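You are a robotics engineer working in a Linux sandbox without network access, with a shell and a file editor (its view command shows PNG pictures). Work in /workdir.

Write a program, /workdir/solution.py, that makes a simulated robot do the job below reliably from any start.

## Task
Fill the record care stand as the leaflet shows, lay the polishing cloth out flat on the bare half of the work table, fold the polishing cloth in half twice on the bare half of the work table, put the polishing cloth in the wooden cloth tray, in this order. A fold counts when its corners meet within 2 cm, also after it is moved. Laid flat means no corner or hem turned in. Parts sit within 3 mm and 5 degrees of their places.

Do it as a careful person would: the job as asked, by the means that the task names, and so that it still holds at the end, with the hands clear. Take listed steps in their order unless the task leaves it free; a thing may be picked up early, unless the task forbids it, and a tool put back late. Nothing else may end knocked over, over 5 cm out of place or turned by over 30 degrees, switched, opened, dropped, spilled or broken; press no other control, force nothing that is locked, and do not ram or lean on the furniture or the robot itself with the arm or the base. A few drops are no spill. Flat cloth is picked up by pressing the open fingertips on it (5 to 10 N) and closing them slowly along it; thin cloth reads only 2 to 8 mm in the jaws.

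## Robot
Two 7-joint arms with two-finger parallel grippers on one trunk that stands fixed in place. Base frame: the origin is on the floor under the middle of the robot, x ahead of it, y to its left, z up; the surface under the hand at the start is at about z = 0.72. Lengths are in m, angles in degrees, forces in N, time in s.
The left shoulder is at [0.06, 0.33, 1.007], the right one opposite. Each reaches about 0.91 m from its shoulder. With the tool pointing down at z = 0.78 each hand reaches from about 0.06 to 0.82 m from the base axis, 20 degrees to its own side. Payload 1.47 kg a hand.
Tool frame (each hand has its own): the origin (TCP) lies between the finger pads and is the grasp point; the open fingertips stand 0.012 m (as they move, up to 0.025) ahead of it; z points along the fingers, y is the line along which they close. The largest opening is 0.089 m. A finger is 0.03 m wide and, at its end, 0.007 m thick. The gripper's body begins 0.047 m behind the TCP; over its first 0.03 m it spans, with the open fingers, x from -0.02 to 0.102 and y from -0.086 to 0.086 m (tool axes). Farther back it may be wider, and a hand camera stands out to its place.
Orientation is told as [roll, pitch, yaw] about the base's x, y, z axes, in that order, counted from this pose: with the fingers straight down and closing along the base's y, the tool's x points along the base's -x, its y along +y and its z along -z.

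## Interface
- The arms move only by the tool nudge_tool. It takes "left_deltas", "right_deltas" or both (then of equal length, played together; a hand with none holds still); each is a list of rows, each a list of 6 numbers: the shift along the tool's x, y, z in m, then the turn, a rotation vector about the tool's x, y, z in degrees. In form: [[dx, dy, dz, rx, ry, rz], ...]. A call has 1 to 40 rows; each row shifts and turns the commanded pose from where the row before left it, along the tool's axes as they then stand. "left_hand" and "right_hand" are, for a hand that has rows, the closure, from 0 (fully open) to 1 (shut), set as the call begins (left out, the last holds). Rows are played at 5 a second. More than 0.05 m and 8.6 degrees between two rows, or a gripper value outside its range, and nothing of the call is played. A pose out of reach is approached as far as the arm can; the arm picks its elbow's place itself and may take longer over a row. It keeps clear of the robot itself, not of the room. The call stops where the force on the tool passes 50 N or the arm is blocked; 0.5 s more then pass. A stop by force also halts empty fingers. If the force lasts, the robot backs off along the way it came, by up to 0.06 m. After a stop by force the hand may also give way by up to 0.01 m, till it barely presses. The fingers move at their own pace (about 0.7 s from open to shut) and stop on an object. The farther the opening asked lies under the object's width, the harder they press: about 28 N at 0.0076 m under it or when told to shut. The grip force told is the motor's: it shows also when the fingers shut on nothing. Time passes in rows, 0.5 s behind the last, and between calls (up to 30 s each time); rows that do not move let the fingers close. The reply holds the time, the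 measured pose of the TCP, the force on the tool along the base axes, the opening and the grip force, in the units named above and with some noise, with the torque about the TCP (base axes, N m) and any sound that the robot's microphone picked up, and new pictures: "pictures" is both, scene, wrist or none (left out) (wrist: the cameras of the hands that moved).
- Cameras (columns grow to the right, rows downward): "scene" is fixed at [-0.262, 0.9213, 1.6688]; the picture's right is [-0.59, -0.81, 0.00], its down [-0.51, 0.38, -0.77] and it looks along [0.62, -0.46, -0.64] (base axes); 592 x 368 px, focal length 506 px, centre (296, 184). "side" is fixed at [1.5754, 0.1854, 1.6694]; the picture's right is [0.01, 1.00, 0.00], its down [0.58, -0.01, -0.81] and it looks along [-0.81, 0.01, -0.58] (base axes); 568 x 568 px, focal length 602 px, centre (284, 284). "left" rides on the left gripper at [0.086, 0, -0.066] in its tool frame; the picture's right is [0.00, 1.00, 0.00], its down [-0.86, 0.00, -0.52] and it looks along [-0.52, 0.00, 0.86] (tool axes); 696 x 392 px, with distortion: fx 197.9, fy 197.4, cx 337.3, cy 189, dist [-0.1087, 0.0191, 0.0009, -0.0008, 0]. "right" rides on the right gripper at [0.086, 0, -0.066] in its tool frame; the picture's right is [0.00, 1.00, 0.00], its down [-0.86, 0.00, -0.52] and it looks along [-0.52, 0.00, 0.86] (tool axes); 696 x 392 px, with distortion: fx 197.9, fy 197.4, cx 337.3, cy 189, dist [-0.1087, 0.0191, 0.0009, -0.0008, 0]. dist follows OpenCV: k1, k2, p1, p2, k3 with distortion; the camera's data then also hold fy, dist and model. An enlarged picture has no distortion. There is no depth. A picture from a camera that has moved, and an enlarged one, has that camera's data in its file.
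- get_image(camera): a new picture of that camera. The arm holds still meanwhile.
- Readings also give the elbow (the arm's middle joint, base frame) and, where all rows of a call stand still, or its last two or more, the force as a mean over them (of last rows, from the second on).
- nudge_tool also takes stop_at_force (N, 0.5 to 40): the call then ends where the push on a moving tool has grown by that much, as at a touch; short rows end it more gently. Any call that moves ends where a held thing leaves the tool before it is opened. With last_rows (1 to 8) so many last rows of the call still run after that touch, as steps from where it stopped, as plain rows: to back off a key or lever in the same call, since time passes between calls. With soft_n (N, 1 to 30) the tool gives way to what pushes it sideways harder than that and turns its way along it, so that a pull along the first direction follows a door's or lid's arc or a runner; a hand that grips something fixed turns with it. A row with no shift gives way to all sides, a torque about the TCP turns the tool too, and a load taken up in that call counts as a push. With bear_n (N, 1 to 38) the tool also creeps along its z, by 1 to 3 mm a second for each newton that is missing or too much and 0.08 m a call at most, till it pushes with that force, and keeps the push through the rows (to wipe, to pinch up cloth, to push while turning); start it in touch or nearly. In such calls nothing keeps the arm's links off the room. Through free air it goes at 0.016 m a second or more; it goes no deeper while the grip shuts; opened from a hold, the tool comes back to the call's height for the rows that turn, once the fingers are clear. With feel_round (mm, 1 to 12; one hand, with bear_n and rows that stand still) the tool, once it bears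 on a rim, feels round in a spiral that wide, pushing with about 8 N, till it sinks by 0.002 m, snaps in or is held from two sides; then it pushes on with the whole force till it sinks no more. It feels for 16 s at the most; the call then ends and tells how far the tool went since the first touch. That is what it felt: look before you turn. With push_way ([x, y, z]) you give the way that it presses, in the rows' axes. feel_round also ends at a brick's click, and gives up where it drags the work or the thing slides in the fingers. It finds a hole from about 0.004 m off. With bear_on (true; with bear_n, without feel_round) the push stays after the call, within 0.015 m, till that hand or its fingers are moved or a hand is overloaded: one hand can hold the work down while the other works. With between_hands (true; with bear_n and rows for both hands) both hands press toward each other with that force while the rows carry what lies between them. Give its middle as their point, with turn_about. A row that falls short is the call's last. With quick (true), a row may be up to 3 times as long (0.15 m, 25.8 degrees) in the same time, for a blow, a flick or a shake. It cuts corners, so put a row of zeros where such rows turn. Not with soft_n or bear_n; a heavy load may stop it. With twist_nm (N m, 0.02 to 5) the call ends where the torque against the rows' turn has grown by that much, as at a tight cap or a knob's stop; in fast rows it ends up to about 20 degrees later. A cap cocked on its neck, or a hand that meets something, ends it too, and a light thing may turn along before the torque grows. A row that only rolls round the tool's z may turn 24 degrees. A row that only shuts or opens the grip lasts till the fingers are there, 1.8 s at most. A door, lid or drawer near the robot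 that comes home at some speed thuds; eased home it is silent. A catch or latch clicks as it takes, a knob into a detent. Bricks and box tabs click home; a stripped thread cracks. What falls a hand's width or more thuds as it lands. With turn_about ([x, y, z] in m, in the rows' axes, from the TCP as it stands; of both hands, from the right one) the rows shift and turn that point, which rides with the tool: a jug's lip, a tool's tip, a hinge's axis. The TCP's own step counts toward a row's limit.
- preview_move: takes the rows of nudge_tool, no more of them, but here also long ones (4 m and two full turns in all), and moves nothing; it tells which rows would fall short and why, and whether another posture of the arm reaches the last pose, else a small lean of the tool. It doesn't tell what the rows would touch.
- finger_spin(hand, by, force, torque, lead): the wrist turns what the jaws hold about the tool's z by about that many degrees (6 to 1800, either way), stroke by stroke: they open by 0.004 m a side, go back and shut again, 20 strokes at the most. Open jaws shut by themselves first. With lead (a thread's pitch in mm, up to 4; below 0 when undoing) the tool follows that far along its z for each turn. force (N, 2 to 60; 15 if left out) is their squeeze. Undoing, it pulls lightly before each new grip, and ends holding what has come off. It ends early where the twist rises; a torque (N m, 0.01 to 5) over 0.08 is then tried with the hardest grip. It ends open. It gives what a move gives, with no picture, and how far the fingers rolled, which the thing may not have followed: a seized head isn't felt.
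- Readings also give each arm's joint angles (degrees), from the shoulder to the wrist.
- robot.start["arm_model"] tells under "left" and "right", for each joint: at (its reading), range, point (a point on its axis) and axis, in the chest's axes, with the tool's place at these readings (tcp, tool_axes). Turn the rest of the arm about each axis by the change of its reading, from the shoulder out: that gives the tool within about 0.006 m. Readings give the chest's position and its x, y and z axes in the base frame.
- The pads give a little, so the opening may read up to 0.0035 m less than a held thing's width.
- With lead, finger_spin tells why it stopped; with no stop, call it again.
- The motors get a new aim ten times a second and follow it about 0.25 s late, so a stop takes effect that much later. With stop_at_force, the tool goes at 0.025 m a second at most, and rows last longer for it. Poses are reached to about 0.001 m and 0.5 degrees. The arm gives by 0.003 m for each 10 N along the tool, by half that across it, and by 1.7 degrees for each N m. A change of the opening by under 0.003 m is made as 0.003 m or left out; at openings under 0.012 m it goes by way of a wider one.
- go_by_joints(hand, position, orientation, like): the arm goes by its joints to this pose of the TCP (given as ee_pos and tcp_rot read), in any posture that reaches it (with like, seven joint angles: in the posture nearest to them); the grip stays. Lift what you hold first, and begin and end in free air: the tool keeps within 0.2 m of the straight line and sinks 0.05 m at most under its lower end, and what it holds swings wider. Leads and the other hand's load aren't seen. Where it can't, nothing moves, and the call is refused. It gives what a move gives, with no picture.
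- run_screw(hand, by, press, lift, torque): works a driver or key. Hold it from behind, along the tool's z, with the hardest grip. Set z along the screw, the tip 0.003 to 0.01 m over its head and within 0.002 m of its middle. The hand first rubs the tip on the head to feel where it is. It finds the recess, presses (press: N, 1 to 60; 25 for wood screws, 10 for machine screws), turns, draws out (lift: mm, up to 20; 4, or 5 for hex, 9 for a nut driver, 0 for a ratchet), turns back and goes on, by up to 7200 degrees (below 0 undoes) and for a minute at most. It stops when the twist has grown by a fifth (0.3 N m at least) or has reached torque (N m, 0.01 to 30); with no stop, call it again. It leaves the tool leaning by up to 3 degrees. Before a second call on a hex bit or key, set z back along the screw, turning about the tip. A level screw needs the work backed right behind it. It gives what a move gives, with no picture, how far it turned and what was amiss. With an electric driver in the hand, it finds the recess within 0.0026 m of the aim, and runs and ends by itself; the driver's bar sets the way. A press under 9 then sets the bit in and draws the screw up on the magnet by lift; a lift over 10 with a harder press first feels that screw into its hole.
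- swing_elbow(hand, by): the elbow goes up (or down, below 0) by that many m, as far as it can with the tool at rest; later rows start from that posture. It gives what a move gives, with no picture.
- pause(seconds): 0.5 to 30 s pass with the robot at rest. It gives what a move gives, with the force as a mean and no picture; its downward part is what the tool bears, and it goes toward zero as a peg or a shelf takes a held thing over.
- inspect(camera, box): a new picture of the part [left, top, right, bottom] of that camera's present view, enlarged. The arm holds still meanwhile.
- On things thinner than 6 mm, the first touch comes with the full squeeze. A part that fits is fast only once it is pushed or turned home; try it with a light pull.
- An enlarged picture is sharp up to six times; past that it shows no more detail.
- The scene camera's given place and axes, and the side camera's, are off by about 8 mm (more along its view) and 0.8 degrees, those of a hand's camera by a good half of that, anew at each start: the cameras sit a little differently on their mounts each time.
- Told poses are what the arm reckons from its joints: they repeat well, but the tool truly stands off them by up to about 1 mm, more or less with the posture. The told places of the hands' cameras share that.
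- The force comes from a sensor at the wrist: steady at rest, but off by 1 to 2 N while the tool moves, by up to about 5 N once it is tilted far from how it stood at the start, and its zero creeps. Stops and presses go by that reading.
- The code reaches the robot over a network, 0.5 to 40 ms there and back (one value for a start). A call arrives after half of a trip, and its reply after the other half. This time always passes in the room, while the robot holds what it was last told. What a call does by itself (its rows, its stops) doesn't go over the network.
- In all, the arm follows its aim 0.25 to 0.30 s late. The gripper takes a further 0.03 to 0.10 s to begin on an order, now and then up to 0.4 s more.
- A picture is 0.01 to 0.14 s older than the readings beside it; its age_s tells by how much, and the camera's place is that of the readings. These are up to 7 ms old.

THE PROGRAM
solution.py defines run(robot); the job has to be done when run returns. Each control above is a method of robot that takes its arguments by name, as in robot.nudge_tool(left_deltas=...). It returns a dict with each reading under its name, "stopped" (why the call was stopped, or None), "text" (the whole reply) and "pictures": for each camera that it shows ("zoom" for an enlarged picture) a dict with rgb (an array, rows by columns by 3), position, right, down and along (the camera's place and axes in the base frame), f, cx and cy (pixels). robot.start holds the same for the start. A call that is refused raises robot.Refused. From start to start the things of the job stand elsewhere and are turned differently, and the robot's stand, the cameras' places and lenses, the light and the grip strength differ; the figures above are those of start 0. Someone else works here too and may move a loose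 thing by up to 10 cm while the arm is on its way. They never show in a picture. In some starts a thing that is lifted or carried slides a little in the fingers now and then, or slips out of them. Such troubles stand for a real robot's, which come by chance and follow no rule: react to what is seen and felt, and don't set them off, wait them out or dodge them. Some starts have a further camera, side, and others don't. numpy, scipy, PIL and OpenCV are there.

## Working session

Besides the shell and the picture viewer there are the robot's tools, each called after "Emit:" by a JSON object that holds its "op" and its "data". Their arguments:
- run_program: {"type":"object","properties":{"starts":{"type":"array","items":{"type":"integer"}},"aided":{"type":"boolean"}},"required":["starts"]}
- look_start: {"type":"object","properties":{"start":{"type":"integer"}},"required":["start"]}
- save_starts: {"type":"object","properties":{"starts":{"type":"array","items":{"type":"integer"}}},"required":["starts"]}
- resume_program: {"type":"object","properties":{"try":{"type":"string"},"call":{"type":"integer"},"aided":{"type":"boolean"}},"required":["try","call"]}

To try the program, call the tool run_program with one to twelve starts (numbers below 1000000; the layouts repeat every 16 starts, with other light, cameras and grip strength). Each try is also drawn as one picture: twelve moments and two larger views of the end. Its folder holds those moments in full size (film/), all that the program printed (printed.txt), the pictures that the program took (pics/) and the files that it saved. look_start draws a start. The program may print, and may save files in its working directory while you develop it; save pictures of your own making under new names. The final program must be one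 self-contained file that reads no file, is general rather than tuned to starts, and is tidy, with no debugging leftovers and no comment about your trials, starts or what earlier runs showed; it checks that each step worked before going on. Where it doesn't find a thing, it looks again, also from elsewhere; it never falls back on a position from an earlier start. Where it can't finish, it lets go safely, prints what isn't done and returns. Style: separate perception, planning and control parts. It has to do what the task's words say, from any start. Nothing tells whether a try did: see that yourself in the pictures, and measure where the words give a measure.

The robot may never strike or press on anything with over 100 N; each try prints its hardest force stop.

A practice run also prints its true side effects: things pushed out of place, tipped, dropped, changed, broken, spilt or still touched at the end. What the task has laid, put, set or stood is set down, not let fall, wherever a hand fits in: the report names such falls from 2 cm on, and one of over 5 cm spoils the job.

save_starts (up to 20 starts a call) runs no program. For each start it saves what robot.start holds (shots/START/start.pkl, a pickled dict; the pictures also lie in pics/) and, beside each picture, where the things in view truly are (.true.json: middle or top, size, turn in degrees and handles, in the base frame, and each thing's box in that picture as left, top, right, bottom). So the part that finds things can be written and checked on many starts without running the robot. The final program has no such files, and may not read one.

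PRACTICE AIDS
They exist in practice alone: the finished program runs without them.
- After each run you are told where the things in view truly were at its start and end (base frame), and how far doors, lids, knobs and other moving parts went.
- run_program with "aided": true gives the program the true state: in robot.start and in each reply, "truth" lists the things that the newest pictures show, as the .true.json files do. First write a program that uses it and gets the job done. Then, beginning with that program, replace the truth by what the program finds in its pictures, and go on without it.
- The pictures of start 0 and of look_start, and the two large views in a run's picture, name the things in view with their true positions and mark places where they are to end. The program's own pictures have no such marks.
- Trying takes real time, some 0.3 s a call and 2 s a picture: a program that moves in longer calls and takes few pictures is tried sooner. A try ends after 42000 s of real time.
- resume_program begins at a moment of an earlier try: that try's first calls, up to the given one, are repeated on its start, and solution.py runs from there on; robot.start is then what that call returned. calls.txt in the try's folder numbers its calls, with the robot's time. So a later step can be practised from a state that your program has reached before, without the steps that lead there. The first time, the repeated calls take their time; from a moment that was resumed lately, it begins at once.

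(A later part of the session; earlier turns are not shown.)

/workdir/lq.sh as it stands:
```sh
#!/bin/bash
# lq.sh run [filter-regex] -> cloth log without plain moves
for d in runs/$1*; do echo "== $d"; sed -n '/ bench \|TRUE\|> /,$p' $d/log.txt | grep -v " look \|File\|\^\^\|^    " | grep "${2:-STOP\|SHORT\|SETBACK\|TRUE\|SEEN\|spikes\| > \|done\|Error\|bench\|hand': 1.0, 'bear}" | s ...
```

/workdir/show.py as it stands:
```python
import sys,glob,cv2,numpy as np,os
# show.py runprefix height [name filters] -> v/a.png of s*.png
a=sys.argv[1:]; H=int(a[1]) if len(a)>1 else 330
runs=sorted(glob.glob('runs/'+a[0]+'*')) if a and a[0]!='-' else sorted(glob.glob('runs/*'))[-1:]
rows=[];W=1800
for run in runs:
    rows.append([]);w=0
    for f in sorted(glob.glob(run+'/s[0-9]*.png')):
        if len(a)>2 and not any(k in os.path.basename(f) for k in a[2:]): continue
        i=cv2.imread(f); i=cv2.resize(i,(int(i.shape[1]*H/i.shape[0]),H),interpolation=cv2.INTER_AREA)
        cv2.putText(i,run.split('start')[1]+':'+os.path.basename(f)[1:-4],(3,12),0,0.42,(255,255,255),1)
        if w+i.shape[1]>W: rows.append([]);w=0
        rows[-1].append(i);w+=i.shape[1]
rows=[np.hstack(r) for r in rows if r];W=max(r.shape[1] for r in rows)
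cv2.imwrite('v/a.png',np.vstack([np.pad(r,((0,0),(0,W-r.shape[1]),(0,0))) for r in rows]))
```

Emit:
{"op": "run_program", "data": {"starts": [8,17,46,57], "aided": true}}

```text
start 8: the program ran to its end; ended at 144 s after 66 calls; force stops 0; side effects: none; picture: runs/029_start8/film.png
truly, at the start (base frame, m): record wash bottle middle [0.53, 0.565, 0.8], turned -90.0 degrees; stylus fluid vial middle [0.45, 0.385, 0.78], turned -90.0 degrees; record weight middle [0.525, 0.48, 0.766], turned -90.0 degrees; single adaptor middle [0.448, 0.446, 0.754], turned -90.0 degrees; velvet record brush middle [0.447, 0.546, 0.763], turned -86.0 degrees; bubble level middle [0.52, 0.395, 0.757], turned -90.0 degrees; polishing cloth middle [0.554, 0.185, 0.742], its own corners [[0.574, 0.163, 0.721], [0.636, 0.118, 0.725], [0.55, 0.224, 0.721], [0.448, 0.206, 0.721]], 21% lying open; bare half of the work table top [0.65, 0.41, 0.72], turned -90.0 degrees; tray top [0.509, -0.18, 0.725], turned -92.0 degrees; wooden cloth tray middle [0.509, -0.18, 0.731], turned -92.0 degrees; cream care board middle [0.565, 0.48, 0.734], turned -90.0 degrees
truly, at the end (base frame, m): record wash bottle middle [0.53, 0.565, 0.8], turned -90.0 degrees; stylus fluid vial middle [0.45, 0.385, 0.78], turned -90.0 degrees; record weight middle [0.525, 0.48, 0.766], turned -90.0 degrees; single adaptor middle [0.448, 0.446, 0.754], turned -90.0 degrees; velvet record brush middle [0.447, 0.546, 0.763], turned -86.0 degrees; bubble level middle [0.52, 0.395, 0.757], turned -90.0 degrees; polishing cloth middle [0.519, 0.142, 0.722], its own corners [[0.367, 0.009, 0.722], [0.386, 0.314, 0.721], [0.693, 0.272, 0.721], [0.646, -0.03, 0.721]], 93% lying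 open; bare half of the work table top [0.65, 0.41, 0.72], turned -90.0 degrees; tray top [0.509, -0.18, 0.725], turned -92.0 degrees; wooden cloth tray middle [0.509, -0.18, 0.731], turned -92.0 degrees
truly, parts that move: badge die slide slides from 0 (shut) to 100 (open) mm: 0 at the start, 0 to 0 on the way, 0 at the end; badge press plunger slides from 0 (shut) to 31 (open) mm: -0 at the start, -0 to -0 on the way, -0 at the end

start 17: the program ran to its end; ended at 194 s after 84 calls; force stops 0; side effects: none; picture: runs/029_start17/film.png
truly, at the start (base frame, m): record wash bottle middle [0.63, 0.465, 0.8], turned -90.0 degrees; stylus fluid vial middle [0.55, 0.285, 0.78], turned -90.0 degrees; record weight middle [0.625, 0.38, 0.766], turned -90.0 degrees; single adaptor middle [0.548, 0.346, 0.754], turned -90.0 degrees; velvet record brush middle [0.547, 0.446, 0.763], turned -86.0 degrees; bubble level middle [0.62, 0.295, 0.757], turned -90.0 degrees; polishing cloth middle [0.654, 0.084, 0.742], its own corners [[0.674, 0.063, 0.721], [0.736, 0.018, 0.725], [0.65, 0.124, 0.721], [0.548, 0.106, 0.721]], 21% lying open; bare half of the work table top [0.75, 0.31, 0.72], turned -90.0 degrees; tray top [0.616, -0.298, 0.725], turned -94.0 degrees; wooden cloth tray middle [0.616, -0.298, 0.731], turned -94.0 degrees; cream care board middle [0.665, 0.38, 0.734], turned -90.0 degrees
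truly, at the end (base frame, m): record wash bottle middle [0.63, 0.465, 0.8], turned -90.0 degrees; stylus fluid vial middle [0.55, 0.285, 0.78], turned -90.0 degrees; record weight middle [0.625, 0.38, 0.766], turned -90.0 degrees; single adaptor middle [0.548, 0.346, 0.754], turned -90.0 degrees; velvet record brush middle [0.547, 0.446, 0.763], turned -86.0 degrees; bubble level middle [0.62, 0.295, 0.757], turned -90.0 degrees; polishing cloth middle [0.625, 0.021, 0.722], its own corners [[0.767, -0.145, 0.724], [0.777, 0.163, 0.733], [0.475, 0.186, 0.721], [0.485, -0.107, 0.733]], 90% lying open; bare half of the work table top [0.75, 0.31, 0.72], turned -90.0 degrees; tray top [0.616, -0.298, 0.725], turned -94.0 degrees; wooden cloth tray middle [0.616, -0.298, 0.731], turned -94.0 degrees
truly, parts that move: badge die slide slides from 0 (shut) to 100 (open) mm: 0 at the start, 0 to 0 on the way, 0 at the end; badge press plunger slides from 0 (shut) to 31 (open) mm: -0 at the start, -0 to -0 on the way, -0 at the end

start 46: the program ran to its end; ended at 84 s after 52 calls; force stops 0; side effects: rc cloth on the floor; picture: runs/029_start46/film.png
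truly, at the start (base frame, m): record wash bottle middle [0.48, 0.615, 0.8], turned -90.0 degrees; stylus fluid vial middle [0.4, 0.435, 0.78], turned -90.0 degrees; record weight middle [0.475, 0.53, 0.766], turned -90.0 degrees; single adaptor middle [0.398, 0.496, 0.754], turned -90.0 degrees; velvet record brush middle [0.397, 0.596, 0.763], turned -86.0 degrees; bubble level middle [0.47, 0.445, 0.757], turned -90.0 degrees; polishing cloth middle [0.504, 0.235, 0.742], its own corners [[0.524, 0.213, 0.721], [0.586, 0.168, 0.725], [0.5, 0.274, 0.721], [0.398, 0.256, 0.721]], 21% lying open; bare half of the work table top [0.6, 0.46, 0.72], turned -90.0 degrees; tray top [0.468, -0.133, 0.725], turned -97.0 degrees; wooden cloth tray middle [0.468, -0.133, 0.731], turned -97.0 degrees; cream care board middle [0.515, 0.53, 0.734], turned -90.0 degrees; record care stand middle [0.6, 0.53, 0.76], turned -90.0 degrees; badge press plunger middle [0.87, -0.04, 0.857], slid to -0.0 (shut 0.0, open 0.031)
truly, at the end (base frame, m): record wash bottle middle [0.48, 0.615, 0.8], turned -90.0 degrees; stylus fluid vial middle [0.4, 0.435, 0.78], turned -90.0 degrees; record weight middle [0.475, 0.53, 0.766], turned -90.0 degrees; single adaptor middle [0.398, 0.496, 0.754], turned -90.0 degrees; velvet record brush middle [0.397, 0.596, 0.763], turned -86.0 degrees; bubble level middle [0.47, 0.445, 0.757], turned -90.0 degrees; polishing cloth middle [0.233, 0.299, 0.013], its own corners [[0.167, 0.218, 0.001], [0.26, 0.332, 0.001], [0.309, 0.302, 0.025], [0.158, 0.397, 0.001]], 26% lying open; bare half of the work table top [0.6, 0.46, 0.72], turned -90.0 degrees; tray top [0.468, -0.133, 0.725], turned -97.0 degrees; wooden cloth tray middle [0.468, -0.133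, 0.731], turned -97.0 degrees; leaflet middle [0.807, 0.34, 0.853], turned -95.0 degrees
truly, parts that move: badge press plunger slides from 0 (shut) to 31 (open) mm: -0 at the start, -0 to -0 on the way, -0 at the end

start 57: the program ran to its end; ended at 158 s after 70 calls; force stops 0; side effects: none; picture: runs/029_start57/film.png
truly, at the start (base frame, m): record wash bottle middle [0.53, 0.465, 0.8], turned -90.0 degrees; stylus fluid vial middle [0.45, 0.285, 0.78], turned -90.0 degrees; record weight middle [0.525, 0.38, 0.766], turned -90.0 degrees; single adaptor middle [0.448, 0.346, 0.754], turned -90.0 degrees; velvet record brush middle [0.447, 0.446, 0.763], turned -86.0 degrees; bubble level middle [0.52, 0.295, 0.757], turned -90.0 degrees; polishing cloth middle [0.554, 0.084, 0.742], its own corners [[0.574, 0.063, 0.721], [0.636, 0.018, 0.725], [0.55, 0.124, 0.721], [0.448, 0.106, 0.721]], 21% lying open; bare half of the work table top [0.65, 0.31, 0.72], turned -90.0 degrees; tray top [0.507, -0.275, 0.725], turned -88.0 degrees; cream care board middle [0.565, 0.38, 0.734], turned -90.0 degrees; record care stand middle [0.65, 0.38, 0.76], turned -90.0 degrees; wooden cloth tray middle [0.507, -0.275, 0.731], turned -88.0 degrees
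truly, at the end (base frame, m): record wash bottle middle [0.53, 0.465, 0.8], turned -90.0 degrees; stylus fluid vial middle [0.45, 0.285, 0.78], turned -90.0 degrees; record weight middle [0.525, 0.38, 0.766], turned -90.0 degrees; single adaptor middle [0.448, 0.346, 0.754], turned -90.0 degrees; velvet record brush middle [0.447, 0.446, 0.763], turned -86.0 degrees; bubble level middle [0.52, 0.295, 0.757], turned -90.0 degrees; polishing cloth middle [0.529, 0.022, 0.726], its own corners [[0.34, 0.003, 0.708], [0.484, 0.07, 0.721], [0.656, -0.066, 0.734], [0.428, 0.005, 0.721]], 31% lying open; bare half of the work table top [0.65, 0.31, 0.72], turned -90.0 degrees; tray top [0.507, -0.275, 0.725], turned -88.0 degrees; wooden cloth tray middle [0.507, -0.275, 0.731], turned -88.0 degrees
truly, parts that move: badge die slide slides from 0 (shut) to 100 (open) mm: 0 at the start, 0 to 0 on the way, 0 at the end; badge press plunger slides from 0 (shut) to 31 (open) mm: -0 at the start, -0 to -0 on the way, -0 at the end
```

```bash
cd /workdir; ./lq.sh 029; python show.py 029 250
```

```text
== runs/029_start17
 4.7 > find_stand
 27.1 bench [-195.1 -340.1 0 ] -0.06 w 0.439 tray ([ 0.1, -0.8, -11 ]), 0.0483549780725383)
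 29.2 SEEN area 0.21 sq [129.1 162.2] -12.6 sides [129.8 -6.1 -13.8 174.7] [242.8 120.4 163.2 253.2] corners [139 -3 181.6 261.4] hems [False, False] flat False
 29.2 TRUE [[203, 22, 1], [265, -23, 5], [179, 83, 1], [77, 65, 1]] open 0.21 top 73 sides [133.1 76.7 136.6 103.6]
 32.5 > draw_out
 45.7 #27 nudge 2 {'bear_n': 7} r [578.4 85.9 749.4] [ 0.2 0.4 -130.4] gap 2.7 g28 
 57.0 > spread_from_held
 60.8 spikes [([ 306., -277]), 57, 76), ([ 233., -269]), 78, 26), ([ 60., -97]), 97, 231), ([295., -84]), 106, 169), ([211., -64]), 135, 182)] [ 59.6 -97.3 0 ]
 60.8 TRUE [[136, -105, 9], [58, -96, 6], [232, -70, 7], [225, -229, 32]] open 0.29 top 72 sides [154.4 78.6 175.9 161.1]
 72.1 #35 nudge 2 {'bear_n': 7} l [555.1 -74.6 747.4] [-0.3 0 50.7] gap 3.0 g4 
 80.4 #38 nudge 10 {'stop_at_force': 2.5} l [ 550.8 185.8 1074.1] [-0.1 -0.1 50.7] gap 3.0 g4 r [ 550.9 -104.4 1073.6] [ 0.3 0 -130.6] gap 2.7 g28 STOP stopped in row 8 (left hand): the force on the tool change
 95.9 SEEN area 0.35 sq [390.9 -24.7] 42.3 sides [-13.2 100.3 83.1 -20.6] [ 79.6 221.1 229.8 61.1] corners [ 99.5 223.8 81 4.1] hems [False, False] flat False
 95.9 TRUE [[172, -13, 1], [292, 161, 1], [256, 35, 1], [271, -126, 11]] open 0.33 top 53 sides [150.6 211.4 131 162 ]
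 99.2 > draw_out
111.8 #53 nudge 2 {'bear_n': 7} r [681.4 26.4 745.9] [ 0.1 2 -96.1] gap 1.5 g28 
121.8 > spread_from_held
125.6 spikes [([ 225., -284]), 86, 46), ([-12., -33]), 108, 325), ([ 13., -199]), 109, 230), ([ 72., -11]), 120, 283), ([ 241., -242]), 130, 3)] [ 71.8 -11 0 ]
125.6 TRUE [[216, -254, 55], [27, -83, 4], [-37, -46, -72], [13, -194, 16]] open 0.37 top 55 sides [215.2 259.9 106 179.3]
136.8 #61 nudge 2 {'bear_n': 7} l [551.2 0.2 747.4] [-0.5 -0.1 35.9] gap 3.0 g6 
143.5 #64 nudge 7 {'stop_at_force': 2.5} l [ 551.2 173.4 1074.7] [ 0 0.2 36 ] gap 3.0 g6 r [ 550.8 -93.2 1073.9] [ 0.1 0 -96 ] gap 1.5 g28 STOP stopped in row 3 (right hand): the force on the tool changed
158.7 SEEN area 0.76 sq [243.2 18.3] -15.0 sides [-2.9 -5.5 42 -2.5] [ 3.5 25.9 105.2 86.9] corners [ 8.9 44.2 106.6 4.8] hems [True, False] flat False
158.7 TRUE [[277, -165, 1], [246, 136, 1], [138, 210, 1], [60, -89, 16]] open 0.73 top 27 sides [230.4 302.6 130.9 309.4]
158.7 > lay_by_near_hem
171.6 #74 nudge 2 {'bear_n': 7} l [648.8 208.9 747.4] [-0.4 0.1 74.9] gap 11.0 g28 r [581.5 -36 745.6] [ 0.3 0.1 -105 ] gap 2.3 g9 
193.9 SEEN area 0.94 sq [151.3 -20.2] -3.6 sides [-1.2 -2.8 -4.5 -3.9] [29 17.8 6.1 2.8] corners [31.1 -1.4 3.3 -1.3] hems [False, True] flat False
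193.9 TRUE [[296, -186, 4], [306, 122, 13], [4, 145, 1], [14, -148, 13]] open 0.9 top 14 sides [284.7 308.3 303.1 293.4]
193.9 done real 1723
== runs/029_start46
 9.4 > find_stand
 31.3 bench [-194.9 -328.1 0 ] -0.11 w 0.416 tray ([ -1.4, 0.3, -11 ]), -0.31544608569481625)
 33.5 SEEN area 0.20 sq [128.9 151.2] -12.6 sides [130.9 -5.5 -14.5 174.9] [242.9 120.9 163.7 253.3] corners [139.5 -3.3 182 261.5] hems [False, False] flat False
 33.5 TRUE [[205, 12, 1], [267, -33, 5], [181, 73, 1], [79, 55, 1]] open 0.21 top 73 sides [133.1 76.7 136.6 103.6]
 36.8 > draw_out
 48.6 #27 nudge 2 {'bear_n': 7} r [430.6 229.5 746.4] [ 0.5 0.5 -87.8] gap 4.4 g6 
 54.0 SHORT time: 54.0 left_ee_pos: [0.3598, 0.4988, 1.05] left_tcp_rot: [0.0, -0.2, 70.0] left_wrist_force: [-0.4, -0.1, 0.2] left_mean force: [-0.43, -0.03, 0.21] left_wrist_torque: [0.01, -0.06, -0.01] left_
 54.0 < SETBACK draw_out the arm fell short of its goal
 64.2 SEEN area 0.02 sq [-116.9 325.1] -45.0 sides [205.9 265 -8.8 -4.4] [330.8 330.1 245.3 180.5] corners [316.8 265.1 3.7 192.3] hems [False, False] flat False
 64.2 TRUE [[-152, 16, -719], [-59, 130, -719], [-10, 101, -695], [-161, 195, -719]] open 0.26 top -666 sides [179.2 147.1 62.3 180 ]
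 67.5 > draw_out
 67.5 < SETBACK draw_out no corner of the cloth is within reach
 74.2 SEEN area 0.02 sq [-117.4 325.4] -45.1 sides [206.5 265.8 -8.6 -5.4] [331.7 331.1 245.9 180.6] corners [316.8 265.7 3.2 193.1] hems [False, False] flat False
 74.2 TRUE [[-152, 16, -719], [-59, 130, -719], [-10, 101, -695], [-161, 195, -719]] open 0.26 top -666 sides [179.2 147.1 62.3 180 ]
 77.4 > draw_out
 77.4 < SETBACK draw_out no corner of the cloth is within reach
 84.0 SEEN area 0.02 sq [-116.7 325.1] -45.0 sides [205.9 265 -8.4 -5 ] [330.8 330.2 245.5 179.8] corners [316.8 265.3 3.9 192.1] hems [False, False] flat False
 84.0 TRUE [[-152, 16, -719], [-59, 130, -719], [-10, 101, -695], [-161, 195, -719]] open 0.26 top -666 sides [179.2 147.1 62.3 180 ]
 84.0 done real 318
== runs/029_start57
 9.9 > find_stand
 32.2 bench [-195.4 -327.8 0 ] -0.1 w 0.416 tray ([ -3.5, 1.7, -11 ]), 0.48215185650551007)
 34.4 SEEN area 0.20 sq [130.1 150.5] -13.1 sides [130.5 -5.7 -14.5 174.6] [243.9 120.5 164.3 254.1] corners [139.1 -2.8 182.6 262.4] hems [False, False] flat False
 34.4 TRUE [[205, 11, 1], [267, -34, 5], [180, 72, 1], [78, 54, 1]] open 0.21 top 73 sides [133.1 76.7 136.6 103.6]
 37.8 > draw_out
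 53.4 #27 nudge 2 {'bear_n': 7} r [469.6 88.7 746.4] [ 0.1 -0.2 -40.5] gap 2.4 g6 
 63.1 > spread_from_held
 66.5 spikes [([ 244., -213]), 39, 17), ([ 173., -218]), 112, 67), ([112., 24]), 114, 283), ([ -12., -161]), 119, 260), ([ -3., -24]), 122, 318)] [112.4 23.8 0 ]
 66.5 TRUE [[137, -54, 1], [-25, -86, -84], [62, -10, 2], [220, -213, 40]] open 0.42 top 55 sides [183.6 185.7 144 260 ]
 77.7 #35 nudge 2 {'bear_n': 7} l [485.8 45.5 746.5] [-0.4 0 26.9] gap 3.3 g7 
 84.3 #38 nudge 7 {'stop_at_force': 2.5} l [ 449.9 179.1 1074.4] [ 0.2 0 26.9] gap 2.4 g4 r [ 449.3 -75.4 1074.2] [ 0.1 0.1 -40.5] gap 2.0 g5 STOP stopped in row 3 (left hand): the force on the tool changed 
 99.3 SEEN area 0.79 sq [217.2 14.1] -1.1 sides [-2.9 -2 44.3 -4.9] [14.4 37.3 63.6 43 ] corners [ 1.4 57.3 57.9 18.3] hems [False, False] flat False
 99.3 TRUE [[60, -139, 1], [86, 176, 2], [288, 73, 42], [291, -100, 27]] open 0.77 top 42 sides [235.7 316.2 230.2 173.7]
102.6 > draw_out
118.9 #53 nudge 2 {'bear_n': 7} r [674.3 170.8 750 ] [ 0 20.2 -150.3] gap 3.5 g9 
130.1 > spread_from_held
133.6 spikes [([-12., -44]), 40, 311), ([ 231., -277]), 56, 50), ([ 242., -235]), 70, 8), ([ -23., -168]), 101, 269), ([109., -67]), 109, 207)] None
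133.6 TRUE [[-31, -75, -65], [80, -99, 1], [218, -259, 54], [1, -116, 1]] open 0.27 top 54 sides [ 84 131.4 217.8 265.2]
133.6 < SETBACK spread_from_held the cloth shows no second place to take it by
143.2 SEEN area 0.27 sq [ 51.6 -250.9] 42.4 sides [155.4 -3.1 -12 -10.8] [241.3 215.8 32.5 142.2] corners [220.7 2.8 50.8 159.8] hems [False, False] flat False
143.2 TRUE [[-30, -76, -66], [79, -98, 1], [224, -284, 16], [1, -116, 1]] open 0.28 top 48 sides [ 84 129.8 236.3 279.6]
143.2 > pull_in
158.4 SEEN area 0.31 sq [ 119.6 -109.4] -31.9 sides [ -7.4 123.4 -4.4 -17.7] [106.8 230.4 215.4 46.6] corners [126.7 235.3 10.4 66.1] hems [False, False] flat False
158.4 TRUE [[-29, -49, -12], [115, 18, 1], [287, -118, 14], [59, -47, 1]] open 0.31 top 40 sides [ 89 159.4 219.7 239.2]
158.4 done real 1274
== runs/029_start8
 9.2 > find_stand
 30.7 bench [-193.3 -332.1 0 ] -0.17 w 0.425 tray ([ 6.5, -1.3, -11 ]), 0.295634009251458)
 32.9 SEEN area 0.20 sq [128.3 155.4] -12.7 sides [130.5 -5.6 -14.7 175.3] [243.4 121.2 163.9 253.8] corners [139.8 -2.7 182.4 262 ] hems [False, False] flat False
 32.9 TRUE [[204, 17, 1], [266, -28, 5], [180, 78, 1], [78, 59, 1]] open 0.21 top 73 sides [133.1 76.7 136.6 103.6]
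 36.2 > draw_out
 48.5 #27 nudge 2 {'bear_n': 7} r [474.7 185.4 747.3] [ 0.9 0.4 -40.4] gap 9.9 g25 
 58.2 > spread_from_held
 61.3 spikes [([ 203., -192]), 82, 55), ([ 167., -235]), 89, 72), ([ 10., -209]), 99, 231), ([ -6., -34]), 112, 316)] [ 29.1 -22.7 0 ]
 61.3 TRUE [[10, -211, 1], [-43, -91, -94], [10, -47, 31], [205, -247, 53]] open 0.32 top 59 sides [204.2 162 142.7 280.2]
 72.7 #35 nudge 2 {'bear_n': 7} l [402.7 94.5 747.1] [-0.7 -0.4 44.7] gap 3.6 g8 
 79.1 #38 nudge 6 {'stop_at_force': 2.5} l [ 450.9 280.1 1075.1] [ 0.2 0.1 44.3] gap 2.0 g4 r [ 448.5 13.2 1073.8] [ 0.3 -0.1 -40.3] gap 9.9 g25 STOP stopped in row 3 (left hand): the force on the tool changed 
 94.2 SEEN area 0.79 sq [237.7 33.2] -11.1 sides [-2.6 -3 52.2 -4.2] [ 0.5 31 75.7 64.1] corners [ 0.9 51.4 83 2.7] hems [True, False] flat False
 94.2 TRUE [[55, -92, 1], [117, 215, 1], [250, 147, 7], [259, -125, 18]] open 0.77 top 23 sides [207.5 313.4 150 272.3]
 94.2 > lay_by_near_hem
107.4 #48 nudge 2 {'bear_n': 7} l [532.7 325.5 745.3] [-0.4 -0.2 79 ] gap 2.4 g6 r [481.8 76.2 745.9] [ 0.1 0.3 -101.1] gap 2.8 g3 
130.7 SEEN area 0.91 sq [123.7 -5.5] -10.2 sides [ 7.8 -3 -1.9 -4.8] [44.8 28.7 2 9 ] corners [47.7 9.5 3.4 13.8] hems [False, True] flat False
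130.7 TRUE [[-7, -139, 2], [2, 163, 1], [302, 119, 1], [250, -179, 1]] open 0.88 top 16 sides [260.3 302.2 303.4 302.7]
130.7 > pull_in
144.5 SEEN area 0.96 sq [144.6 -4.4] -8.8 sides [ 0.4 -3.8 -1.7 -2.2] [22.5 8.1 2.8 6.3] corners [27.1 7.6 3 7.1] hems [False, True] flat False
144.5 TRUE [[-3, -138, 2], [15, 167, 1], [322, 126, 1], [276, -176, 1]] open 0.93 top 17 sides [281.7 305.6 309.9 305.6]
144.5 done real 1008
```

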